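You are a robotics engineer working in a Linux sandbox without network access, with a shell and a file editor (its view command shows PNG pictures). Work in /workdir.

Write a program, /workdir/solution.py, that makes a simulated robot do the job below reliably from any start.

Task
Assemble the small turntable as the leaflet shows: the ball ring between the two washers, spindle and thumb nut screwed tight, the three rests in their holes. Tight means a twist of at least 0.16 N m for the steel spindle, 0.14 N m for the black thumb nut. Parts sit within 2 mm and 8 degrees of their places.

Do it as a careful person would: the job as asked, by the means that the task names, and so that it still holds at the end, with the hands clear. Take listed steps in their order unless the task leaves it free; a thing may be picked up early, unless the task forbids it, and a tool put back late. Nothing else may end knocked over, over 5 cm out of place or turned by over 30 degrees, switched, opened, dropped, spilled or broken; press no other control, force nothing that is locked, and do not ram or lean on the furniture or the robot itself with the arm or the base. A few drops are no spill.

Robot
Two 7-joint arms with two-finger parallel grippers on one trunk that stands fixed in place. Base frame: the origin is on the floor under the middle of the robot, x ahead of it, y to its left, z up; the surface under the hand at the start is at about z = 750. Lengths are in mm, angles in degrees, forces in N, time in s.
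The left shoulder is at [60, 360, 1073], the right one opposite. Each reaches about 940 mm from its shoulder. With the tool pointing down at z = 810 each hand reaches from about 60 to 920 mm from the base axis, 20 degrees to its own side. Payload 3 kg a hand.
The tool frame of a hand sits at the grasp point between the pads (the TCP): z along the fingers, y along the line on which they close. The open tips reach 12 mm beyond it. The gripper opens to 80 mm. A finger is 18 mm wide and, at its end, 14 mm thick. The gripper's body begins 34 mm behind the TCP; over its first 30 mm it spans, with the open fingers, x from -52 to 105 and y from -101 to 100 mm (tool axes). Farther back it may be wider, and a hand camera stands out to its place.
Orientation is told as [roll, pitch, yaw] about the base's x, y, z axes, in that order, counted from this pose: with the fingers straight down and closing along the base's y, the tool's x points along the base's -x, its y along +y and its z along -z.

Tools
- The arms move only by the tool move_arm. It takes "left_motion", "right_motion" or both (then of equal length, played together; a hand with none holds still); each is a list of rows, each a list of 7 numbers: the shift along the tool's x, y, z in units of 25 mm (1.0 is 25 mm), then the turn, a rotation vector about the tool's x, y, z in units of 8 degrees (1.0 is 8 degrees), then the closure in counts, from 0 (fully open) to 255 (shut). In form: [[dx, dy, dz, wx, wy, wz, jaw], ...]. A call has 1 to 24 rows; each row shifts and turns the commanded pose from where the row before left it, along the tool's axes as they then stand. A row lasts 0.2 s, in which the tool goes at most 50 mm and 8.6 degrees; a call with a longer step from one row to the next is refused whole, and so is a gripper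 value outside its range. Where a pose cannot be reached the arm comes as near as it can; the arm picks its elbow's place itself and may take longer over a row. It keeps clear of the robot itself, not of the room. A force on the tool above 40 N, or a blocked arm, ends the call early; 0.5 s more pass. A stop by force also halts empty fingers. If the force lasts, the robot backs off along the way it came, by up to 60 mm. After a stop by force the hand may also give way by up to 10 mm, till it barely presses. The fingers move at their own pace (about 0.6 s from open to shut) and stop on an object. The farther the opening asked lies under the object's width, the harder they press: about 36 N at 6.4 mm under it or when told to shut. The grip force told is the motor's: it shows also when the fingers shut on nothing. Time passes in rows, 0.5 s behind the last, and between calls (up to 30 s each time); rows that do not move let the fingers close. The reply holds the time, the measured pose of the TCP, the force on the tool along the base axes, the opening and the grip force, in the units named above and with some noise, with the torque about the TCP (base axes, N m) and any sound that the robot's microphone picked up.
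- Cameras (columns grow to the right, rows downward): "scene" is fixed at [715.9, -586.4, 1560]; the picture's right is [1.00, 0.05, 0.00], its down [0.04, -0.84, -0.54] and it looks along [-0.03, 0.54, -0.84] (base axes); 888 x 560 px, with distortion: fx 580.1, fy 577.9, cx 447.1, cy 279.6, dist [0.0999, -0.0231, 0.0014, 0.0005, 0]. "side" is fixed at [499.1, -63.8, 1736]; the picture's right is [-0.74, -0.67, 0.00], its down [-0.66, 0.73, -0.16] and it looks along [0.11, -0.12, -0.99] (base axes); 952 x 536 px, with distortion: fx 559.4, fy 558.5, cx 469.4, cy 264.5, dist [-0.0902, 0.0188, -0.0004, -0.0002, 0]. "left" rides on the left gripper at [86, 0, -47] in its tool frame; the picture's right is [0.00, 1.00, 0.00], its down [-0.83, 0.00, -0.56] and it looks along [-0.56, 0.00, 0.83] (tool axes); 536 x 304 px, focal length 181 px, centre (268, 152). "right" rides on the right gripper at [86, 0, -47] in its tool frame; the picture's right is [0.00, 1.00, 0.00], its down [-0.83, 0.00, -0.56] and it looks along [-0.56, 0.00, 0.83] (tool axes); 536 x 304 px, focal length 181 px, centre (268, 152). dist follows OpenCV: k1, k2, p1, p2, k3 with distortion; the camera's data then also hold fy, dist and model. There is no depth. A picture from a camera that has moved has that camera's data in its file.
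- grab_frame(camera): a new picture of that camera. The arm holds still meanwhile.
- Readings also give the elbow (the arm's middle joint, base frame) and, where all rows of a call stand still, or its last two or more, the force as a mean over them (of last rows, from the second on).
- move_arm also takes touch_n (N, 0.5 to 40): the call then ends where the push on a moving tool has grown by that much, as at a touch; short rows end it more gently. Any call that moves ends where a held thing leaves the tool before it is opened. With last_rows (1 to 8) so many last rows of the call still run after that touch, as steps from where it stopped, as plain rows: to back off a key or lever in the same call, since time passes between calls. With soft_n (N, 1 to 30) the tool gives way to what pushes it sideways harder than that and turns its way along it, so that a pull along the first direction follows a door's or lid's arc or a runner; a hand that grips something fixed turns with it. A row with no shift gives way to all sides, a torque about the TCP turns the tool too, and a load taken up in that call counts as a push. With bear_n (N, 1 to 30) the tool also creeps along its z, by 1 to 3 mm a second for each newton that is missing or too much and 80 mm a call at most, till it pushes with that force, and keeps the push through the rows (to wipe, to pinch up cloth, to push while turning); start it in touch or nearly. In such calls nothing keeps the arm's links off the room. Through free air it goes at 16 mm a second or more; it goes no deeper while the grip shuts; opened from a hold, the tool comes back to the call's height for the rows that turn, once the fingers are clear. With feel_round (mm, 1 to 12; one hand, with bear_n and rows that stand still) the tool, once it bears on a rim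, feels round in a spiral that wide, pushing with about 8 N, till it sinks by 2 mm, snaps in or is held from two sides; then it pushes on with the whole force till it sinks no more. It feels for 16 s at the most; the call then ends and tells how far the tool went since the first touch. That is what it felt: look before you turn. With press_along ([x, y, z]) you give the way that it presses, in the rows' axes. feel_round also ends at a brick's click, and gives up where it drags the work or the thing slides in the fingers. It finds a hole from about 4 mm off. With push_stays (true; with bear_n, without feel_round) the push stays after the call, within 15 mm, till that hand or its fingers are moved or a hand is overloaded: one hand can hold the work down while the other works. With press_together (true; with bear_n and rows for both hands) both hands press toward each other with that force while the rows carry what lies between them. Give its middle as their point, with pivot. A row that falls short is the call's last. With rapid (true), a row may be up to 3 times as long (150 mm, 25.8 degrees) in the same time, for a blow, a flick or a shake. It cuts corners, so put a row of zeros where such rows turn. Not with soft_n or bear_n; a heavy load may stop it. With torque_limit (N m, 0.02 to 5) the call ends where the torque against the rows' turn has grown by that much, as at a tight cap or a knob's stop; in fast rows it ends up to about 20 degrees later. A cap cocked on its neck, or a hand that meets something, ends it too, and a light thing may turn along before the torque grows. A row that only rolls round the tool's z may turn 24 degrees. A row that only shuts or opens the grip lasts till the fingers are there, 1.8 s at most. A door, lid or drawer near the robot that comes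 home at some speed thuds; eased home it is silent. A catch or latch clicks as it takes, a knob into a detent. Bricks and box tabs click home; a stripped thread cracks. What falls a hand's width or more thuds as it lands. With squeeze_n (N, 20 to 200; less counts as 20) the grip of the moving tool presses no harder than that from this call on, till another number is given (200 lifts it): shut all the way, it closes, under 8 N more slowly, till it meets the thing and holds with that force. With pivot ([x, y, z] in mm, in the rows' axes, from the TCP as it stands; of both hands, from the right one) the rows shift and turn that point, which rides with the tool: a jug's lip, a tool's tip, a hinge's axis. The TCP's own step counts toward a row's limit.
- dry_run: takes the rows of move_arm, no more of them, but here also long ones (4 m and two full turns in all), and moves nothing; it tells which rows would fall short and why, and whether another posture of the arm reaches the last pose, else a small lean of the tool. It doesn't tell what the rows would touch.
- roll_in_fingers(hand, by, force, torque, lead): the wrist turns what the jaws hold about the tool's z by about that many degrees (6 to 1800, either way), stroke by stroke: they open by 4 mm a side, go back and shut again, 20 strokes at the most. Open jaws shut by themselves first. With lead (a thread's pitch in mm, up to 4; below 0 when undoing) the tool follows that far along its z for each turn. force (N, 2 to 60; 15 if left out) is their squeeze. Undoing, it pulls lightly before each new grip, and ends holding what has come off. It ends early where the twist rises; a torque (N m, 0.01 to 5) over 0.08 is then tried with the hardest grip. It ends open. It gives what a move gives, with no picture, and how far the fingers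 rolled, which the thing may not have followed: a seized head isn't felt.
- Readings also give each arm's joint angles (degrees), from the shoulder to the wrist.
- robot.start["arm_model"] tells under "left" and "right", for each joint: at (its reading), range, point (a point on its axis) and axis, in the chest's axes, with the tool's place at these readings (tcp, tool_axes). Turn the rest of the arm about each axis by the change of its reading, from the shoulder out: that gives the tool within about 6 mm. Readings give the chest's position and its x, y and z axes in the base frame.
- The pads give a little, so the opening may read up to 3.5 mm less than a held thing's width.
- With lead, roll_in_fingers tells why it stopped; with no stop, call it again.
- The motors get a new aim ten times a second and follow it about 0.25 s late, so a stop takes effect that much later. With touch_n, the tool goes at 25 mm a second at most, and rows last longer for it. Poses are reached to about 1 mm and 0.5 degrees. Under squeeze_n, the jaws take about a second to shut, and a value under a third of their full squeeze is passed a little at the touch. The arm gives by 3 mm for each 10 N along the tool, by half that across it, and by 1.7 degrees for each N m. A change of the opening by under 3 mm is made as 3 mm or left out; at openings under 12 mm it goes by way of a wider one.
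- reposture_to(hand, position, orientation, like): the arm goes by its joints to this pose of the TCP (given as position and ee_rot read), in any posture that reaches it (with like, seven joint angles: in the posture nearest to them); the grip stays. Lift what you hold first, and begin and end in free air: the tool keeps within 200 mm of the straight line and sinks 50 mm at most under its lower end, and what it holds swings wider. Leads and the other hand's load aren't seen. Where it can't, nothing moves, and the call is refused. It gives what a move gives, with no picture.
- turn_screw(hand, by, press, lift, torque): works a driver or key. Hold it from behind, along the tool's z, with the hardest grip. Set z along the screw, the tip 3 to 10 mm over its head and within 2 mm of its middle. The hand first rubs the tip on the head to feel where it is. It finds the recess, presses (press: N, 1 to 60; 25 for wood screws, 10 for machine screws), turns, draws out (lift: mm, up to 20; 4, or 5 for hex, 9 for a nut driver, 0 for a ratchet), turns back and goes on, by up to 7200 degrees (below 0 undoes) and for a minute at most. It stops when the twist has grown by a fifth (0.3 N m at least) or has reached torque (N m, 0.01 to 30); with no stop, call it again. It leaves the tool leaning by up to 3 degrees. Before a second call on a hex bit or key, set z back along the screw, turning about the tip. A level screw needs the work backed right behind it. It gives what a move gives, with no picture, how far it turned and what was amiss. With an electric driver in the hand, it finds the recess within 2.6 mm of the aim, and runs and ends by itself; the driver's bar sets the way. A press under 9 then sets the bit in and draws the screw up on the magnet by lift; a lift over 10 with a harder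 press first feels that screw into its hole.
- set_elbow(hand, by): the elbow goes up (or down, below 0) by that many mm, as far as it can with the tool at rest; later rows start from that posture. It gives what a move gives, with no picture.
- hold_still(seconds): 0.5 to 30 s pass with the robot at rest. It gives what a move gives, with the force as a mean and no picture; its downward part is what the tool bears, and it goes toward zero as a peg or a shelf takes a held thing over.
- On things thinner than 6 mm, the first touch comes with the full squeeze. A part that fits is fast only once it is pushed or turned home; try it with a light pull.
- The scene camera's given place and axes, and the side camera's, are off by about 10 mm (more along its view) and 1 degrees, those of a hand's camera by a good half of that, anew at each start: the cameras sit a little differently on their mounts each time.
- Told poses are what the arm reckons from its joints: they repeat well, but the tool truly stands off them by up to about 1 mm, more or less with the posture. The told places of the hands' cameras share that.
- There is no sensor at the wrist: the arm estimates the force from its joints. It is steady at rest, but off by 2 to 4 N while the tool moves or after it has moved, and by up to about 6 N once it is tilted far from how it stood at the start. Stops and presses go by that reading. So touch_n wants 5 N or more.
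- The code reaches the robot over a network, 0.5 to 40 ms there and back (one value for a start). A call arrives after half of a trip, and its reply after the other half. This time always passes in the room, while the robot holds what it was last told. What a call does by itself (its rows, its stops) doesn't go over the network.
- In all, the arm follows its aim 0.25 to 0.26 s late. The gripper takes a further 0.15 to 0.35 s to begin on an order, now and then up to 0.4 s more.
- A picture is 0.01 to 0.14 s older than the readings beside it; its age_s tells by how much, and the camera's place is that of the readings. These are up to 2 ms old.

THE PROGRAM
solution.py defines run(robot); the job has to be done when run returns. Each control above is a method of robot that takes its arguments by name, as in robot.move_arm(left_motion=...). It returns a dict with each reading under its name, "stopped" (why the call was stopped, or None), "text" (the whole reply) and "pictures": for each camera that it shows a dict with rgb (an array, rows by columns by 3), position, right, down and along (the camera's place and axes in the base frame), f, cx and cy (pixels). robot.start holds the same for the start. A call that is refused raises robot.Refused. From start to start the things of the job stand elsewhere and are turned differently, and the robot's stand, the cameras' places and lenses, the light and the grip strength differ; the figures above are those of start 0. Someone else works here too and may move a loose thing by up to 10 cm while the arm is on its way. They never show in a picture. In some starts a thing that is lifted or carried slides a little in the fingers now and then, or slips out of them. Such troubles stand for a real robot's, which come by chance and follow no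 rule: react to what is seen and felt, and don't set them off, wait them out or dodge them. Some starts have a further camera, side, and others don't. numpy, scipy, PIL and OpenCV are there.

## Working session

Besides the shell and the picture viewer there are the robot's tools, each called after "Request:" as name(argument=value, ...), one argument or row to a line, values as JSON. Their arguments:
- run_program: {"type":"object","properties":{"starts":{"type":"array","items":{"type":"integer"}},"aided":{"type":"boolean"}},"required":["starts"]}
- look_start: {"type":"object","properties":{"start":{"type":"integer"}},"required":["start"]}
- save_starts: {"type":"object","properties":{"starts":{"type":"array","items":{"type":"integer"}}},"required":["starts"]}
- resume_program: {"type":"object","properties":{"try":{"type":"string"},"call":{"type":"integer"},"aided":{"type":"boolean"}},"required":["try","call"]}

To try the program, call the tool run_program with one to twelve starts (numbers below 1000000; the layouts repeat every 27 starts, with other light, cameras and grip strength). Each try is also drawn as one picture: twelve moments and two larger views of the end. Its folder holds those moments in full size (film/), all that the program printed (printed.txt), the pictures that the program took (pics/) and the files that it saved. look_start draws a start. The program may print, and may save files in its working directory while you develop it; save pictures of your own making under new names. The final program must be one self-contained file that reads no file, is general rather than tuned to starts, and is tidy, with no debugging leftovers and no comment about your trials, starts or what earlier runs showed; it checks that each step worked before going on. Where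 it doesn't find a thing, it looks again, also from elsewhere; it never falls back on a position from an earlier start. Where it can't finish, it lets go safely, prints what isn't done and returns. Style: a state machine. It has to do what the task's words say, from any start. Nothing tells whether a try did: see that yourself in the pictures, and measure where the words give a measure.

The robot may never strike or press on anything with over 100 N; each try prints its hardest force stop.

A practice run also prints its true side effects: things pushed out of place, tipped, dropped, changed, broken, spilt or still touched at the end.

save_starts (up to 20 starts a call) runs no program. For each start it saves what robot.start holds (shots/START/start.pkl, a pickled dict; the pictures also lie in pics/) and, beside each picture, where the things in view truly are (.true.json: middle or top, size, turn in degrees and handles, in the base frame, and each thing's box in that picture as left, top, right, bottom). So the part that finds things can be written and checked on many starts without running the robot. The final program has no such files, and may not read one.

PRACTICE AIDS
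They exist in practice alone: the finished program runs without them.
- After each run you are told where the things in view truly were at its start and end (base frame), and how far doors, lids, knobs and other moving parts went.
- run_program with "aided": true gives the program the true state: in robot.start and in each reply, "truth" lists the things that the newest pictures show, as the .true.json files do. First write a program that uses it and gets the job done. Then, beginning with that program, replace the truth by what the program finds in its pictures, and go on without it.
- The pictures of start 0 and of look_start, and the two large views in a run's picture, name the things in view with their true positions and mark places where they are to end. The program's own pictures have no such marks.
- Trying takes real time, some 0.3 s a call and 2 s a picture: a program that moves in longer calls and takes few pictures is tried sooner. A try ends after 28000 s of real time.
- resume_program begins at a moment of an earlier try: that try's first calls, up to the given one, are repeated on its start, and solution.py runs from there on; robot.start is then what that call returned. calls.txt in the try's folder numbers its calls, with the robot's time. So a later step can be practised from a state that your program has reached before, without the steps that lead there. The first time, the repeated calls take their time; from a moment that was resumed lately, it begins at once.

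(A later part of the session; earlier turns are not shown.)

```bash
cd /workdir; cat src/a_head.py src/b_shapes.py src/c_vision.py
```

```text
"""Assemble the small turntable: spindle, washer, ball ring, washer, head, thumb nut, rests.

Every part is a body of revolution, so it is found by matching its circles to the edges in a
picture. Lengths are in mm, angles in degrees, and places in the robot's base frame.
"""
import re
from collections import Counter, namedtuple
from contextlib import suppress
from copy import copy
from dataclasses import dataclass, field
from enum import Enum, auto
from itertools import combinations, combinations_with_replacement, product

import cv2
import numpy as np
from scipy.ndimage import maximum_filter
from scipy.spatial.transform import Rotation

UP = np.array([0.0, 0.0, 1.0])
TABLE_Z = 750.0
STEEP = 45.0


def turn(vector):
    """Rotation matrix of a rotation vector in degrees."""
    return Rotation.from_rotvec(vector, degrees=True).as_matrix()


def heading(degrees):
    return np.array([np.cos(np.radians(degrees)), np.sin(np.radians(degrees)), 0.0])


def bearing(vector):
    return float(np.degrees(np.arctan2(vector[1], vector[0])))


def unit(vectors):
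    return vectors / (np.linalg.norm(vectors, axis=-1, keepdims=True) + 1e-9)


def apart(a, b):
    """Horizontal distance of two places."""
    return float(np.hypot(a[0] - b[0], a[1] - b[1]))


def at_height(place, z):
    return np.array([place[0], place[1], z])


# --------------------------------------------------------------------------- the parts' shapes

# A cue tells how the inside of an edge differs from its outside, as weights on the
# logarithmic brightness, blueness and redness, on a contrast of any kind, and on a dark line.
Cue = namedtuple("Cue", "bright blue red any line", defaults=(0,) * 5)
BLUE, GREY, BRASS = Cue(blue=1.1), Cue(blue=3.0), Cue(blue=-2.5)
DARK, RED, ANY, LINE = Cue(bright=-1.6), Cue(red=2.2), Cue(any=1), Cue(line=1)

Circle = namedtuple("Circle", "radius z cue arc", defaults=("all",))
Wall = namedtuple("Wall", "radius bottom top cue")
Solid = namedtuple("Solid", "bore radius bottom top")


@dataclass(frozen=True)
class Shape:
    """Visible circles, visible cylinder walls and solid rings, about the z axis."""

    circles: tuple
    solids: tuple
    walls: tuple = ()

    def __add__(self, other):
        return Shape(self.circles + other.circles, self.solids + other.solids,
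                     self.walls + other.walls)

    def raised(self, by):
        def lift(item):
            return item._replace(bottom=item.bottom + by, top=item.top + by)
        return Shape(tuple(c._replace(z=c.z + by) for c in self.circles),
                     tuple(map(lift, self.solids)), tuple(map(lift, self.walls)))

    def on_any_ground(self, weight=1.0):
        """The same shape, with any contrast counting where its cues count on wood."""
        def plain(item):
            if item.cue in (LINE, RED, ANY):
                return item
            return item._replace(cue=item.cue._replace(any=weight))
        return Shape(tuple(map(plain, self.circles)), self.solids, tuple(map(plain, self.walls)))

    def hidden(self):
        """The shape as a mere obstacle to sight."""
        return Shape((), self.solids)

    @property
    def height(self):
        return max(solid.top for solid in self.solids)

    @property
    def radius(self):
        return max(solid.radius for solid in self.solids)


FOOT = Shape(
    (Circle(62, 12.5, BLUE, "far"), Circle(61.8, 0.5, BLUE, "near"), Circle(5.2, 33.3, DARK)),
    (Solid(0, 62, 0, 12.5), Solid(5.2, 24, 0, 34)))
SPINDLE = Shape(
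    (Circle(20.3, 20.6, GREY, "far"), Circle(20.6, 20, GREY, "near"),
     Circle(10, 56.9, ANY), Circle(9.7, 20.5, ANY, "near")),
    (Solid(0, 4.5, 0, 9), Solid(0, 20.7, 9, 21), Solid(0, 10, 21, 57.5), Solid(0, 4, 57, 68)),
    (Wall(10, 23, 55, ANY),))
WASHER = Shape(
    (Circle(19.6, 3.8, GREY, "far"), Circle(19.7, 3.2, GREY, "near"), Circle(10.3, 3.5, DARK)),
    (Solid(10.3, 20, 0, 4),))
RING = Shape(
    (Circle(20, 4.6, BRASS, "far"), Circle(20, 1.2, BRASS, "near"), Circle(10.3, 4.8, DARK)),
    (Solid(10.3, 20, 1, 5), Solid(13, 17, 0, 6)))
HEAD = Shape(
    (Circle(74.8, 8.8, GREY, "far"), Circle(69, 9.3, LINE), Circle(60, 9.3, LINE),
     Circle(40, 9.3, LINE), Circle(30, 9.3, LINE), Circle(10.2, 23, DARK)),
    (Solid(10.2, 75, 0, 9), Solid(10.2, 21, 0, 23)))
NUT = Shape(
    (Circle(13.6, 10.7, DARK, "far"), Circle(13.6, 0.7, DARK, "near"), Circle(4.2, 11, DARK)),
    (Solid(4.2, 14, 0, 11),), (Wall(13.7, 2, 9, DARK),))
REST = Shape(
    (Circle(7.8, 8.8, RED, "near"), Circle(8, 33, DARK, "near"), Circle(7.3, 36.6, DARK, "far")),
    (Solid(0, 3.8, 0, 9), Solid(0, 8, 9, 36.5), Solid(0, 5, 36, 40)), (Wall(8, 11, 31, RED),))
HEAD_FROM_AFAR = Shape(
    (Circle(74.8, 8.8, GREY, "far"), Circle(74.8, 6, GREY, "near"), Circle(10.2, 23, DARK)),
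    HEAD.solids)
HOLE = Shape((Circle(4.3, 9, ANY),), (Solid(4.3, 9, 0, 9),))

SHAPES = {"foot": FOOT, "spindle": SPINDLE, "washer": WASHER, "ring": RING, "head": HEAD,
          "nut": NUT, "rest": REST}

# In the air, the lower edges of a part show as well.
IN_THE_AIR = {kind: (SHAPES[kind] + Shape(circles, ())).on_any_ground() for kind, circles in {
    "spindle": (Circle(20.5, 9.2, ANY, "near"), Circle(3.7, 68, ANY, "far")),
    "washer": (Circle(19.8, 0.2, ANY, "near"), Circle(10.3, 0.2, ANY, "far")),
    "ring": (Circle(10.3, 1, ANY, "far"),), "head": (), "nut": (),
    "rest": (Circle(3.6, 0.4, ANY, "near"),)}.items()}

# A part that has fallen over shows its walls rather than its top.
ON_ITS_SIDE = {
    "spindle": Shape(
        (Circle(4.2, 0.3, ANY), Circle(20.4, 9.3, ANY), Circle(20.4, 20.7, ANY),
         Circle(10, 56.9, ANY), Circle(3.7, 68, ANY)), SPINDLE.solids,
        (Wall(4.5, 1, 8, GREY), Wall(20.7, 10, 20, GREY), Wall(10, 23, 55, GREY),
         Wall(4, 60, 67, GREY))),
    "nut": Shape(
        (Circle(13.6, 0.5, ANY), Circle(13.6, 10.5, ANY)), NUT.solids, NUT.walls),
    "rest": Shape(
        (Circle(3.6, 0.3, ANY), Circle(7.8, 9.2, ANY), Circle(8, 33, ANY), Circle(5, 39, ANY)),
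        REST.solids, (Wall(3.8, 1, 8, RED), Wall(8, 11, 31, RED), Wall(7.6, 34, 37, DARK)))}

# The tilts in which each part can lie on a level surface, or leaning on a low edge.
LEVEL_TILTS = {"spindle": (0, 29, 106.5), "washer": (0,), "ring": (0,), "head": (0,),
               "nut": (0, 90), "rest": (0, 90)}
LEANING_TILTS = {"spindle": (75,), "washer": (28,), "ring": (28,), "head": (12,),
                 "nut": (35,), "rest": (50,)}


def tilt_of(axis):
    return float(np.degrees(np.arccos(np.clip(axis[2], -1, 1))))


def tilted(tilt, toward):
    return turn(tilt * heading(toward + 90)) @ UP


def looks(kind, axis):
    """The shape by which a part is known on any ground when its axis points this way."""
    if tilt_of(axis) > STEEP and kind in ON_ITS_SIDE:
        return ON_ITS_SIDE[kind].on_any_ground(0.6)
    return (HEAD_FROM_AFAR if kind == "head" else SHAPES[kind]).on_any_ground(0.8)


# Where the parts stand on their holder: kind, x, y about its middle, and height over the table.
HOLDER = (("spindle", 36, 78, 7), ("ring", -38, 68, 24),
          ("washer", -38, 0, 24), ("washer", -38, -68, 24),
          ("rest", 36, 10, 7), ("rest", 36, -36, 7), ("rest", 36, -82, 7))
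HOLDER_SIZE = np.array([136.0, 216.0, 16.0])
PEG = Shape((), (Solid(0, 15, 16, 24), Solid(0, 10, 24, 27)))

# The leaflet stands on its long edge and leans back: its width, depth and height.
LEAFLET_SIZE = np.array([420.0, 134.0, 265.0])


# --------------------------------------------------------------------------- seeing

LENS_PLACE = np.array([86.0, 0.0, -47.0])
LENS_AXES = np.array([[0, 1, 0], [-0.8264, 0, -0.5631], [-0.5631, 0, 0.8264]]).T
HERE = np.zeros((1, 3))

Outline = namedtuple("Outline", "points pixels normals cues share")
Marks = namedtuple("Marks", "points pixels normals")
Sighting = namedtuple("Sighting", "place axis quality")


def box_corners(x, y, z):
    return np.array([(a, b, c) for a in x for b in y for c in z], float)


def frame_about(axis):
    """A rotation that takes the vertical to this axis."""
    side = unit(np.cross([0.0, 1.0, 0.0] if abs(axis[1]) < 0.9 else [1.0, 0.0, 0.0], axis))
    return np.column_stack([side, np.cross(axis, side), axis])


def sample(image, pixels, interpolation=cv2.INTER_LINEAR):
    pixels = pixels.astype(np.float32)
    return cv2.remap(image, pixels[..., 0], pixels[..., 1], interpolation,
                     borderMode=cv2.BORDER_REPLICATE)


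class View:
    """One picture, with the means to project places into it."""

    def __init__(self, picture, tool=None, mount=None):
        rgb = np.asarray(picture["rgb"])
        self.focal = np.array([picture["f"], picture.get("fy", picture["f"])], np.float32)
        self.centre = np.array([picture["cx"] - 0.5, picture["cy"] - 0.5], np.float32)
        if picture.get("dist") is not None:
            matrix = np.diag([*self.focal, 1.0])
            matrix[:2, 2] = self.centre
            rgb = cv2.undistort(rgb, matrix, np.asarray(picture["dist"], float))
        self.rgb = cv2.GaussianBlur(rgb.astype(np.float32), (0, 0), 0.6)
        red, green, blue = np.moveaxis(np.log(self.rgb + 12), 2, 0)
        self.tones = np.dstack([np.log(self.rgb.mean(2) + 12), blue - red, red - green])
        self.clear = cv2.erode((rgb.max(2) > 0).astype(np.uint8), np.ones((3, 3), np.uint8))
        self.clear[:3] = self.clear[-3:] = self.clear[:, :3] = self.clear[:, -3:] = 0
        self.told = (np.asarray(picture["position"], float),
                     np.column_stack([picture["right"], picture["down"], picture["along"]]))
        self.tool = tool
        self.mount = mount

    @property
    def error(self):
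        """How far from its true place this view may put a thing on the table."""
        if self.tool is None:
            return 45.0
        return 10.0 if self.mount.any() else 25.0

    def lens(self, mount=None):
        """The camera's place and axes; a hand's camera is corrected by its mount's error."""
        if self.tool is None:
            return self.told
        mount = self.mount if mount is None else mount
        place, axes = self.tool
        return place + axes @ (LENS_PLACE + mount[:3]), axes @ turn(mount[3:]) @ LENS_AXES

    def project(self, points, mount=None):
        place, axes = self.lens(mount)
        return self.flatten((points - place) @ axes)

    def flatten(self, local):
        return local[..., :2] / np.maximum(local[..., 2:], 1.0) * self.focal + self.centre

    def shows(self, pixels):
        return sample(self.clear, np.clip(pixels, -9, 4000), cv2.INTER_NEAREST) > 0

    def cover(self, points):
        """Rule out the part of the picture behind a convex body."""
        hull = cv2.convexHull(np.clip(self.project(points), -4000, 4000).astype(np.int32))
        cv2.fillConvexPoly(self.clear, hull, 0)
        cv2.polylines(self.clear, [hull], True, 0, 3)

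    def cover_fingers(self, opening):
        place, axes = self.tool
        for side in (-1, 1):
            tip = box_corners((-10, 10), side * (opening / 2 + np.array([0, 15])), (-10, 12))
            root = box_corners((-12, 12), side * (opening / 2 + np.array([2, 28])), (-40, -16))
            self.cover(place + np.vstack([tip, root]) @ axes.T)

    def cover_shape(self, shape, place, axis=UP):
        rim = np.array([heading(angle) for angle in range(0, 360, 15)])
        for solid in shape.solids:
            ends = [rim * (solid.radius + 1) + z * UP for z in (solid.bottom, solid.top)]
            self.cover(place + np.vstack(ends) @ frame_about(axis).T)

    def contrast(self, pixels, normals, cues, gap):
        """How well the picture shows each edge point's cue: 1 at best."""
        inside = sample(self.tones, pixels - gap * normals)
        outside = sample(self.tones, pixels + gap * normals)
        step = inside - outside
        result = np.einsum("...i,...i", step, cues[..., :3])
        free, line = cues[..., 3], cues[..., 4]
        if free.any():
            size = np.minimum(2.5 * np.sqrt(np.einsum("...i,...i", step, step)), 1)
            result = np.where(free, np.maximum(result, free * size), result)
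        if line.any():
            dip = np.minimum(inside[..., 0], outside[..., 0]) - sample(self.tones, pixels)[..., 0]
            result = np.where(line, 9 * dip, result)
        return np.clip(result, -0.5, 1.0)


def outline(shape, view, place, axis=UP, spacing=2.0, most=72):
    """Points on the shape's edges that the shape itself does not hide from this view."""
    frame = frame_about(axis)
    eye = (view.lens()[0] - place) @ frame
    pixel = np.linalg.norm(eye) / view.focal[0]
    pieces = []
    for circle in shape.circles:
        count = int(np.clip(2 * np.pi * circle.radius / (pixel * spacing), 8, most))
        angles = np.arange(count) * 2 * np.pi / count
        out = np.column_stack([np.cos(angles), np.sin(angles), np.zeros(count)])
        points = out * circle.radius + circle.z * UP
        facing = np.sum(unit(eye - points) * out, 1)
        keep = {"all": facing < 2, "far": facing < 0, "near": facing > 0.1}[circle.arc]
        pieces.append(np.hstack([points, np.cross(UP, out), out, [circle.cue] * count])[keep])
    for wall in shape.walls:
        distance = np.hypot(eye[0], eye[1])
        if distance < 2 * wall.radius:
            continue
        length = (wall.top - wall.bottom) * distance / np.linalg.norm(eye)
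        heights = np.linspace(wall.bottom, wall.top, int(np.clip(length / pixel / spacing, 2, 24)))
        for side in (-1, 1):
            out = heading(np.degrees(np.arctan2(eye[1], eye[0])
                                     + side * np.arccos(wall.radius / distance)))
            pieces.append(np.array([[*(out * wall.radius + z * UP), *UP, *out, *wall.cue]
                                    for z in heights]))
    points, along, out, cues = np.hsplit(np.vstack(pieces), (3, 6, 9))
    rays = points[:, None] + unit(eye - points)[:, None] * np.arange(1.5, 90, 1.5)[:, None]
    radius, z = np.hypot(rays[..., 0], rays[..., 1]), rays[..., 2]
    seen = np.ones(len(points), bool)
    for solid in shape.solids:
        bore = solid.bore + 0.8 if solid.bore else -1
        seen &= ~((radius > bore) & (radius < solid.radius - 0.8)
                  & (z > solid.bottom + 0.8) & (z < solid.top - 0.8)).any(1)
    points, along, out = (v[seen] @ frame.T for v in (points, along, out))
    pixels = view.project(place + points)
    normals = unit(view.project(place + points + 0.2 * along) - pixels)[:, ::-1] * [1, -1]
    outward = np.sum((view.project(place + points + 0.2 * out) - pixels) * normals, 1)
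    share = float(view.shows(pixels[None]).mean()) if len(pixels) else 0.0
    return Outline(points, pixels, normals * np.where(outward < 0, -1, 1)[:, None],
                   cues[seen].astype(np.float32), share)


def match(shape, view, place, shifts, axis=UP, step=1.0, most=40, least_share=0.4):
    """The shape's match with the picture at each shift from a place; NaN where out of sight."""
    lens, axes = view.lens()
    depth = (place - lens) @ axes[:, 2]
    edge = outline(shape, view, place, axis, 2.5, most)
    if depth < 30 or not len(edge.points):
        return np.full(len(shifts), np.nan)
    local = ((place + edge.points - lens) @ axes).astype(np.float32)
    pixels = view.flatten(local[None] + (shifts @ axes).astype(np.float32)[:, None])
    gap = np.float32(max(1.4, 0.8 * step * view.focal[0] / depth))
    shown = view.shows(pixels)
    total = np.sum(view.contrast(pixels, edge.normals.astype(np.float32), edge.cues, gap) * shown, 1)
    count = shown.sum(1)
    score = total / np.maximum(count, 0.7 * len(local))
    return np.where(count >= least_share * len(local), score, np.nan)


def square_grid(reach, step):
    line = np.arange(-round(reach / step), round(reach / step) + 1) * float(step)
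    x, y = np.meshgrid(line, line, indexing="ij")
    return np.column_stack([x.ravel(), y.ravel(), np.zeros(x.size)])


def match_map(shape, view, corner, cells, step, axis=UP, tile=25):
    """The match of a shape over a grid of cells that begins at a corner."""
    scores = np.full((cells[0] + tile, cells[1] + tile), np.nan, np.float32)
    shifts = square_grid(tile // 2 * step, step)
    for i in range(0, cells[0], tile):
        for j in range(0, cells[1], tile):
            middle = corner + np.array([i + tile // 2, j + tile // 2, 0]) * step
            if view.shows(view.project(middle + shifts[None, ::12])).any():
                found = match(shape, view, middle, shifts, axis, step, most=24)
                scores[i:i + tile, j:j + tile] = found.reshape(tile, tile)
    return scores[:cells[0], :cells[1]]


def peaks(scores, window, count):
    """The indices of the highest local maxima, the best first."""
    scores = np.nan_to_num(scores, nan=-1.0)
    found = np.argwhere((scores == maximum_filter(scores, window)) & (scores > 0))
    return sorted(map(tuple, found), key=lambda index: -scores[index])[:count]


def mark_edges(shape, view, place, axis, reach):
    """Find each outline point's edge within so many pixels; also tell how many were sought."""
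    edge = outline(shape, view, place, axis)
    if not edge.share:
        return Marks(np.zeros((0, 3)), np.zeros((0, 2)), np.zeros((0, 2))), 0
    shown = view.shows(edge.pixels[None])[0]
    points, pixels, normals, cues = (values[shown] for values in edge[:4])
    offsets = np.arange(-reach - 1.25, reach + 1.26, 0.25)
    track = pixels[:, None] + normals[:, None] * offsets[:, None]
    colours = sample(view.rgb, track, cv2.INTER_CUBIC)
    grey = colours.mean(2)
    slope = np.linalg.norm(colours[:, 6:-2] - colours[:, 2:-6], axis=2)
    dip = grey[:, 8:] + grey[:, :-8] - 2 * grey[:, 4:-4]
    strength = np.where(cues[:, 4:], dip, slope)
    agrees = view.contrast(track[:, 4:-4], normals[:, None], cues[:, None], 1.5) > 0.2
    before, here, after = strength[:, :-2], strength[:, 1:-1], strength[:, 2:]
    offsets = offsets[5:-5]
    merit = here * ((here >= before) & (here > after) & agrees[:, 1:-1])
    merit *= 1 - 0.5 * (offsets / reach) ** 2
    rows, best = np.arange(len(points)), merit.argmax(1)
    before, here, after = before[rows, best], here[rows, best], after[rows, best]
    shift = offsets[best] + 0.125 * (before - after) / np.minimum(before - 2 * here + after, -1e-6)
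    good = merit[rows, best] > 3
    return Marks(points[good], (pixels + normals * shift[:, None])[good], normals[good]), len(rows)


def misses(view, marks, points, mount=None):
    """By how many pixels these points miss their marked edges."""
    return np.sum((view.project(points, mount) - marks.pixels) * marks.normals, 1)


def solve(residuals, start, prior, spread, scale):
    """Robust least squares, with a prior value and spread for each unknown."""
    values = np.array(start, float)
    pull = np.diag(1 / np.asarray(spread, float) ** 2)
    for _ in range(4):
        miss = residuals(values)
        slopes = np.column_stack([(residuals(values + 0.01 * e) - miss) / 0.01
                                  for e in np.eye(len(values))])
        weighted = slopes.T / (1 + (miss / scale) ** 2) ** 2
        values -= np.linalg.solve(weighted @ slopes + pull, weighted @ miss + pull @ (values - prior))
    return values


def fit(shape, views, place, axis=UP, shift=(20, 20, 0), tilt=0.0, along=np.eye(3)):
    """Refine a shape's pose. shift gives the spread allowed along each of the axes `along`,
    tilt the spread of its turn about their x and y."""
    spread = np.maximum([*shift, *np.broadcast_to(tilt, 2)], 1e-3)
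    values = np.zeros(5)

    def pose(v):
        return place + along @ v[:3], turn(along[:, :2] @ v[3:])

    for reach in (3.0, 2.0, 1.5):
        origin, turned = pose(values)
        marked, sought = zip(*(mark_edges(shape, view, origin, turned @ axis, reach)
                               for view in views))
        if sum(len(marks.points) for marks in marked) < 8:
            return Sighting(origin, turned @ axis, 0.0)

        def residuals(v):
            middle, rotation = pose(v)
            return np.concatenate([misses(view, marks, middle + marks.points @ turned @ rotation.T)
                                   for view, marks in zip(views, marked)])

        values = solve(residuals, values, 0, spread, reach / 2)
    origin, turned = pose(values)
    agreeing = np.sum(abs(residuals(values)) < 0.7)
    return Sighting(origin, turned @ axis, float(agreeing / sum(sought)))


def find(shape, view, near, reach, axis=UP, step=1.0, least_share=0.4):
    """The best sighting of a shape within reach of a place at the same height, and its match."""
    shifts = square_grid(reach, step)
    scores = match(shape, view, near, shifts, axis, step, least_share=least_share)
    if np.isnan(scores).all():
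        return Sighting(near, axis, 0.0), 0.0
    sighting = fit(shape, [view], near + shifts[np.nanargmax(scores)], axis)
    score = match(shape, view, sighting.place, HERE, axis, least_share=least_share)
    return sighting, float(np.nan_to_num(score[0]))


def gauge(shape, view, place):
    """The sighting of an upright shape that stands at a place, or somewhat higher."""
    rises = np.arange(-3, 12, 0.5)[:, None] * UP
    scores = np.nan_to_num(match(shape, view, place, rises, least_share=0))
    return fit(shape, [view], place + rises[scores.argmax()], shift=(1, 1, 5), tilt=5)


def calibrate(mount, shape, views, places):
    """Fit a hand camera's mount error, in place, to views of one thing that stood still.

    Returns the thing's place and the worst view's share of edge points that agree."""
    height = places[0][2]
    values = np.array([*mount, *np.mean(places, 0)[:2]])
    prior = np.array([0.0] * 6 + [*values[6:]])
    for reach, scale in ((3.0, 30.0), (3.0, 3.0), (3.0, 1.5), (2.0, 1.0), (1.5, 0.7)):
        marked = [mark_edges(shape, view, place, UP, reach) for view, place in zip(views, places)]

        def each_view(v):
            return [misses(view, marks, at_height(v[6:], height) + marks.points, v[:6])
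                    for view, (marks, _) in zip(views, marked)]

        values = solve(lambda v: np.concatenate(each_view(v)), values, prior,
                       [2.0] * 3 + [0.25] * 3 + [100.0] * 2, scale)
        mount[:] = values[:6]
        places = [at_height(values[6:], height)] * len(views)
    shares = [np.sum(abs(miss) < 0.8) / max(sought, 1)
              for miss, (_, sought) in zip(each_view(values), marked)]
    return places[0], float(min(shares))
```

```bash
cd /workdir; cat src/d_search.py src/e_hand.py
```

```text
# --------------------------------------------------------------------------- searching the table

Area = namedtuple("Area", "corner cells")
CELL = 3.0
WORKSPACE = Area(np.array([150.0, -900.0, 0.0]), (300, 550))


def area_round(place, reach):
    return Area(at_height(place, 0) - [reach, reach, 0], (int(2 * reach / CELL),) * 2)


def chart(shape, view, area, z, axis=UP):
    """The match of a shape in each cell of an area."""
    return np.nan_to_num(match_map(shape, view, at_height(area.corner, z), area.cells, CELL, axis))


def cell_place(area, index, z):
    return at_height(area.corner + CELL * np.array([*index, 0]), z)


def agree(votes):
    """Rank (view, place, score) votes by their support from all views, the best first.

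    Of the votes for one thing, that of the most exact view comes first."""
    ranked = []
    for view, place, score in votes:
        support = {}
        for other, where, weight in votes:
            if apart(place, where) < max(view.error, other.error):
                support[other] = max(support.get(other, 0), weight ** 2)
        if score ** 2 > 0.3 * max(support.values()):
            ranked.append((sum(support.values()) * (1 + 1 / view.error + score / 50), place))
    return sorted(ranked, key=lambda entry: -entry[0])


def search(shape, views, area, z, taken=()):
    """Likely places of an upright shape, away from the (place, radius) spots that are taken."""
    votes = []
    for view in views:
        scores = chart(shape, view, area, z)
        found = [(view, cell_place(area, index, z), float(scores[index]))
                 for index in peaks(scores, 9, 40)]
        votes += [vote for vote in found
                  if all(apart(vote[1], place) > radius for place, radius in taken)][:6]
    return agree(votes)


def holder_places(middle, yaw):
    return [at_height(middle + turn(yaw * UP) @ [x, y, 0], TABLE_Z + z) for _, x, y, z in HOLDER]


def search_holder(views, area):
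    """The holder's middle and turn, from the pattern of the parts on it; None if not seen."""
    votes, yaws = [], {}
    for view in views:
        charts = {kind: np.pad(maximum_filter(chart(SHAPES[kind], view, area, TABLE_Z + z), 3), 40)
                  for kind, z in {(kind, z) for kind, _, _, z in HOLDER}}
        best = (0.0,)
        for yaw in range(0, 360, 3):
            total = 0
            for (kind, *_), place in zip(HOLDER, holder_places(np.zeros(3), yaw)):
                i, j = 40 + np.round(place[:2] / CELL).astype(int)
                total = total + charts[kind][i:i + area.cells[0], j:j + area.cells[1]]
            index = np.unravel_index(total.argmax(), total.shape)
            best = max(best, (float(total[index]) / len(HOLDER), index, yaw))
        if best[0] > 0.4:
            votes.append((view, cell_place(area, best[1], TABLE_Z), best[0]))
            yaws[tuple(votes[-1][1])] = best[2]
    for _, middle in agree(votes):
        return middle, yaws[tuple(middle)]
    return None


def leaflet_sheet(middle, yaw, across, upward):
    """Points on the leaflet, by their shares of its width from the middle and of its height."""
    local = np.column_stack([across, upward, upward]) * LEAFLET_SIZE
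    return middle + local @ turn(yaw * UP).T


def search_leaflet(views, foot):
    """The middle of the leaflet's lower edge and its turn; None if it is not seen."""
    line = np.linspace(0.04, 0.96, 12)
    ones = np.ones_like(line)
    across = np.concatenate([line - 0.5, line - 0.5, -ones / 2, ones / 2])
    upward = np.concatenate([0 * ones, ones, line, line])
    best = (0.35, None)
    for yaw in bearing(foot) - 90 + np.arange(-90, 91, 3):
        shifts = np.array([(u, n, 0) for u in range(-300, 301, 10) for n in range(80, 400, 8)])
        middles = foot + shifts @ turn(yaw * UP).T
        total, count = 0, 0
        for view in views:
            inside, outside = (
                view.project(middles[:, None] + leaflet_sheet(
                    0, yaw, across * size, 0.5 + (upward - 0.5) * size)) for size in (0.96, 1.04))
            step = sample(view.tones, inside) - sample(view.tones, outside)
            shown = view.shows(inside) & view.shows(outside)
            paler = np.maximum(step[..., 1] * GREY.blue, step[..., 0] * -DARK.bright)
            total, count = total + np.sum(np.clip(paler, -0.5, 1) * shown, 1), count + shown.sum(1)
        scores = total / np.maximum(count, 0.5 * len(views) * len(across))
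        if scores.max() > best[0]:
            best = (scores.max(), (middles[scores.argmax()], yaw))
    dev_note("leaflet", best)  # DEV
    return best[1]


# --------------------------------------------------------------------------- hunting a stray part

Guess = namedtuple("Guess", "score middle axis")


def attitudes(kind):
    """Axes in which a part may come to lie."""
    size = max(SHAPES[kind].height, 2 * SHAPES[kind].radius)
    for tilt in LEVEL_TILTS[kind] + LEANING_TILTS[kind]:
        count = 1 + int(size / 2.4 * np.sin(np.radians(tilt)))
        for toward in np.linspace(0, 360, count, endpoint=False):
            yield tilted(tilt, toward)


def lower_end(kind, middle, axis):
    return middle - SHAPES[kind].height / 2 * axis


def first_guesses(kind, views, area, z):
    """Where single views suggest a part in some attitude, on a surface near this height."""
    for axis in attitudes(kind):
        shape = looks(kind, axis)
        lift = shape.height / 2 * abs(axis[2]) + min(shape.radius, 20) * np.hypot(*axis[:2])
        level = lower_end(kind, (z + lift) * UP, axis)[2]
        for view in views:
            scores = chart(shape, view, area, level, axis)
            for index in peaks(scores, 9, 6):
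                middle = cell_place(area, index, level) + shape.height / 2 * axis
                yield Guess(scores[index], middle, axis)


def settle(kind, views, guess, swing, reach, step):
    """The guess, shifted and swung to where it matches best in all views together."""
    line = np.arange(-reach, reach + 0.1, step)
    shifts = box_corners(line, line, line)
    swings = np.arange(-swing, swing + 1, 10)
    found = []
    for vector in box_corners(swings, swings, [0]):
        axis = turn(frame_about(guess.axis) @ vector) @ guess.axis
        shape, place = looks(kind, axis), lower_end(kind, guess.middle, axis)
        scores = np.mean([np.nan_to_num(match(shape, view, place, shifts, axis, step, most=24),
                                        nan=0.4) for view in views], 0)
        found.append(Guess(scores.max(), guess.middle + shifts[scores.argmax()], axis))
    return max(found, key=lambda entry: entry.score)


def best_apart(guesses, count, taken):
    """The best guesses that differ from each other and lie on none of the places taken."""
    kept = []
    for guess in sorted(guesses, key=lambda entry: -entry.score):
        alike = any(np.linalg.norm(guess.middle - other.middle) < 10
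                    and guess.axis @ other.axis > 0.8 for other in kept)
        if len(kept) < count and not alike and all(
                np.linalg.norm(guess.middle - place) > 12 for place in taken):
            kept.append(guess)
    return kept


def exact_pose(kind, views, guess):
    """Fit a guess to the views. The tilts of a part lying level count as the likelier ones."""
    shape = looks(kind, guess.axis)
    free = fit(shape, views, lower_end(kind, guess.middle, guess.axis), guess.axis, (9, 9, 9), 15,
               frame_about(guess.axis))
    oddness, tilt = min((abs(tilt - tilt_of(free.axis)), tilt) for tilt in LEVEL_TILTS[kind])
    axis = tilted(tilt, bearing(free.axis))
    start = settle(kind, views, guess._replace(axis=axis), 0, 4, 1)
    level = fit(shape, views, lower_end(kind, start.middle, axis), axis, (9, 9, 9))
    level = level._replace(quality=level.quality * start.score)
    free = free._replace(quality=free.quality * guess.score * (0.9 - oddness / 400))
    return level if oddness < 6 or level.quality > free.quality else free


def hunt(kind, views, grounds, taken):
    """The likeliest sighting of a part in any attitude on these (area, height) grounds."""
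    guesses = [guess for ground in grounds
               for guess in best_apart(first_guesses(kind, views, *ground), 30, taken)]
    guesses = [settle(kind, views, guess, 0, 15, 3) for guess in guesses]
    guesses = [settle(kind, views, guess, 20, 4.5, 1.5) for guess in best_apart(guesses, 8, taken)]
    found = [exact_pose(kind, views, guess) for guess in best_apart(guesses, 8, taken)]
    dev_note("hunt", [(f.place, tilt_of(f.axis), f.quality) for f in sorted(found, key=lambda e: -e.quality)[:5]])  # DEV
    return max(found, key=lambda sighting: sighting.quality, default=Sighting(HERE[0], UP, 0.0))
# --------------------------------------------------------------------------- moving a hand

# A pose of the tool: its yaw about the vertical, and its lean about the line on which the
# fingers close. With a lean above zero the fingers point forward, away from the camera.
Pose = namedtuple("Pose", "place yaw lean")

# A part in the fingers: its shape, and its lower end and its axis in the tool's axes.
Held = namedtuple("Held", "shape offset axis")

TOOL_DOWN = np.diag([-1.0, 1.0, -1.0])
FULL_OPENING, TIP = 80.0, 12.0
ROW_SHIFT, ROW_TURN, MOST_ROWS = 25.0, 8.0, 24
PAUSE = [[0] * 6] * 2

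# Where the wrist lies from the TCP, and the least and the greatest distance from its shoulder.
WRIST_BEHIND, WRIST_ASIDE, WRIST_NEAREST, WRIST_FARTHEST = 207.0, 88.0, 230.0, 706.0


class Blocked(Exception):
    """A move through what should be free air did not arrive."""


class Dropped(Exception):
    """The held part has left the fingers."""


def tool_axes(pose):
    return turn(pose.yaw * UP) @ turn([0, -pose.lean, 0]) @ TOOL_DOWN


def shifted(pose, by):
    return pose._replace(place=pose.place + by)


def raised(pose, by):
    return shifted(pose, by * UP)


def standing_off(pose, by):
    """So much above a pose; a hand that is nearly level also draws back, to see past itself."""
    return shifted(pose, by * UP + 70 * heading(pose.yaw) * (abs(pose.lean) > STEEP))


def between(start, goal, share):
    return Pose(*(a + share * (b - a) for a, b in zip(start, goal)))


def nearest_angle(angle, to):
    return to + (angle - to + 180) % 360 - 180


class Hand:
    """One arm with its gripper and camera. Both hands share one dict of the newest readings."""

    def __init__(self, robot, side, readings):
        self.robot, self.side, self.readings = robot, side, readings
        self.sense = 1 if side == "right" else -1
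        self.shoulder = (np.array(readings["chest position"])
                         + robot.start["arm_model"][side]["point"][0])
        self.mount = np.zeros(6)
        self.jaw = 255 * (1 - min(self.width, FULL_OPENING) / FULL_OPENING)
        self.held = self.aim = None
        self.shunned = []

    @property
    def place(self):
        return np.array(self.readings[f"{self.side}_position"], float)

    @property
    def axes(self):
        angles = self.readings[f"{self.side}_ee_rot"]
        return Rotation.from_euler("xyz", angles, degrees=True).as_matrix() @ TOOL_DOWN

    @property
    def width(self):
        return float(self.readings[f"{self.side}_gripper_width"])

    @property
    def pose(self):
        """The present pose; the last joint tells how far round the yaw has gone."""
        axes = self.axes
        yaw = bearing(axes[:, 1]) - 90
        last_joint = self.readings[f"{self.side}_joint angles"][6]
        wound = self.azimuth(self.place) - self.sense * last_joint
        lean = np.degrees(np.arctan2(axes[:, 2] @ heading(yaw), -axes[2, 2]))
        return Pose(self.place, nearest_angle(yaw, wound), lean)

    @property
    def held_end(self):
        return self.place + self.axes @ self.held.offset

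    def azimuth(self, place):
        return bearing(place - self.shoulder)

    def middle_yaw(self, place):
        return self.azimuth(place) + 45 * self.sense

    def spare_turn(self, pose):
        return 150 - abs(pose.yaw - self.middle_yaw(pose.place))

    def wrist(self, pose):
        along = tool_axes(pose)[:, 2]
        flange = pose.place - WRIST_BEHIND * along - self.shoulder
        return flange - WRIST_ASIDE * unit(flange - (flange @ along) * along)

    def spare_reach(self, pose):
        return WRIST_FARTHEST - float(np.linalg.norm(self.wrist(pose)))

    def spare_room(self, pose):
        return float(np.hypot(*self.wrist(pose)[:2])) - WRIST_NEAREST

    def rows_through(self, poses):
        place, axes, rows = self.place, self.axes, []
        for pose in poses:
            swing = Rotation.from_matrix(axes.T @ tool_axes(pose)).as_rotvec(degrees=True)
            rows.append([*((pose.place - place) @ axes / ROW_SHIFT), *(swing / ROW_TURN)])
            place, axes = pose.place, tool_axes(pose)
        return rows

    def motion(self, rows):
        return {f"{self.side}_motion": [[*map(float, row), self.jaw] for row in rows]}

    def reaches(self, pose):
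        """Whether the arm can come down to a pose; an awkward one is tried in a dry run."""
        if abs(pose.lean) < 25 and min(self.spare_turn(pose), self.spare_room(pose)) >= 0:
            return True
        way = [between(self.pose, standing_off(pose, 70), share) for share in np.arange(1, 9) / 8]
        reply = self.robot.dry_run(**self.motion(self.rows_through(way + [raised(pose, 30), pose])))
        dev_note("dry", pose, reply["text"][:150].replace("\n", " | "))  # DEV
        short_rows = reply.get(f"{self.side} hand would fall short", "").split("(")[0]
        return not any(int(row) >= len(way) for row in re.findall(r"\d+", short_rows))

    def command(self, name, **arguments):
        reply = getattr(self.robot, name)(**arguments)
        self.readings.update(reply)
        return reply

    def play(self, rows, **options):
        """Run rows of shift and turn; tell whether all of them ran."""
        for first in range(0, len(rows), MOST_ROWS):
            motion = self.motion(rows[first:first + MOST_ROWS])
            stopped = self.command("move_arm", **motion, **options)["stopped"] or ""
            if self.held and (self.width < 4 or "left the tool" in stopped):
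                raise Dropped
            if stopped:
                return False
        return True

    def glide(self, goal, stride):
        """Go straight to a pose, easing in and out, and tell whether the hand came to rest there."""
        start = self.pose
        stride = min(stride, 30.0) if self.held else stride
        swing = np.hypot(goal.yaw - start.yaw, goal.lean - start.lean)
        count = 1 + int(1.3 * max(np.linalg.norm(goal.place - start.place) / stride, swing / 7.5))
        even = np.arange(1, count + 1) / count
        shares = even - 0.25 * np.sin(2 * np.pi * even) / (2 * np.pi)
        ran = self.play(self.rows_through(between(start, goal, share) for share in shares) + PAUSE)
        return ran and np.linalg.norm(self.place - goal.place) < 15

    def move(self, goal, stride=45.0):
        """Go to a pose through free air, or else back to where the move began."""
        start = self.pose
        if not self.glide(goal, stride):
            dev_note("short", self.pose, self.readings["text"].split("\n")[-3:])  # DEV
            self.glide(start, stride / 2)
            raise Blocked(f"the {self.side} hand did not get to {np.round(goal.place)}")

    def rise_to(self, z, stride=45.0):
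        if z > self.place[2] + 1:
            self.move(raised(self.pose, z - self.place[2]), stride)

    def centre_on(self, place, within):
        """Trim the TCP's place. The joints stick in very short moves, so each try is a detour."""
        detour = np.array([2.0, 2.0, 2.0])
        for count in range(1, 9):
            if apart(self.place, place) <= within:
                break
            back = at_height(place - self.place, 0) / min(count, 3) - detour
            rows = [[*(shift @ self.axes / ROW_SHIFT), 0, 0, 0] for shift in (detour, back)]
            self.play(rows + PAUSE)

    def feel_to(self, goal, force, stride=5.0):
        """Go toward a pose till the tool meets so much force; tell by how much it stays above."""
        start = self.pose
        count = 1 + int(np.linalg.norm(goal.place - start.place) / stride)
        way = [between(start, goal, share) for share in np.arange(1, count + 1) / count]
        self.play(self.rows_through(way), touch_n=force)
        return float(self.place[2] - goal.place[2])

    def feel_down(self, z, force, stride=5.0):
        """Go straight down till the tool meets so much force; tell by how much it stays above z."""
        depth = self.place[2] - z
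        count = 1 + int(abs(depth) / stride)
        row = [*(-depth / count * self.axes[2] / ROW_SHIFT), 0, 0, 0]
        self.play([row] * count, touch_n=force)
        return float(self.place[2] - z)

    def feel_round(self, reach):
        """Bear down on a rim and feel round for the opening."""
        self.play(PAUSE, bear_n=10, feel_round=reach, press_along=(-self.axes[2]).tolist())

    def set_opening(self, opening):
        self.held = None
        self.jaw = float(255 * (1 - opening / FULL_OPENING))
        self.play(PAUSE[:1])

    def roll(self, by, thread):
        """Turn a threaded part. Tells how far the fingers rolled and the twist that ended it."""
        self.held = None
        reply = self.command("roll_in_fingers", hand=self.side, by=by, force=15,
                             torque=thread.torque, lead=float(np.sign(by) * thread.pitch))
        dev_roll(self, reply)  # DEV
        stopped = reply["stopped"] or ""
        slipped = re.search(r"about ([\d.]+) N m", stopped)
        twist = float(slipped[1]) if slipped else thread.torque * ("torque asked" in stopped)
        return abs(reply["fingers rolled"]), twist

    def view_of(self, picture):
        view = View(picture, (self.place, self.axes), self.mount)
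        view.cover_fingers(self.width)
        return view

    def look(self):
        return self.view_of(self.robot.grab_frame(camera=self.side)["pictures"][self.side])

    def see_held(self, view):
        """Follow the held part where it has slid or swung in the fingers, and mask it."""
        shape, axes, along = self.held.shape, self.axes, turn(self.pose.yaw * UP)
        leeway = 8 if abs(self.pose.lean) > STEEP else 0
        slides = box_corners(np.arange(-leeway, leeway + 0.1, 0.5), [0], np.arange(-22, 3, 0.5))
        slides, found = slides @ along.T, []
        for swing in (0, -7, 7, -14, 14, -22, 22, -32, 32):
            rotation = axes @ turn([0, swing, 0])
            place, axis = self.place + rotation @ self.held.offset, rotation @ self.held.axis
            scores = np.nan_to_num(match(shape, view, place, slides, axis, least_share=0))
            scores += 0.1 * (abs(slides[:, 2]) < 1)
            seen = fit(shape, [view], place + slides[scores.argmax()], axis,
                       (2, 0, 1) if leeway else (0, 0, 5), (0, 3 if swing else 0), along)
            found.append((scores.max() + seen.quality + 0.4 * (swing == 0), swing, seen))
        _, swing, seen = max(found, key=lambda entry: entry[0])
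        dev_note("held", (seen.place - self.held_end) @ along, "swing", swing, seen.quality, [f[0] for f in found])  # DEV
        if seen.quality > 0.4 and (swing or leeway or abs(seen.place - self.held_end)[2] > 1.5):
            self.held = Held(shape, (seen.place - self.place) @ axes, seen.axis @ axes)
        view.cover_shape(shape, self.held_end, axes @ self.held.axis)
```

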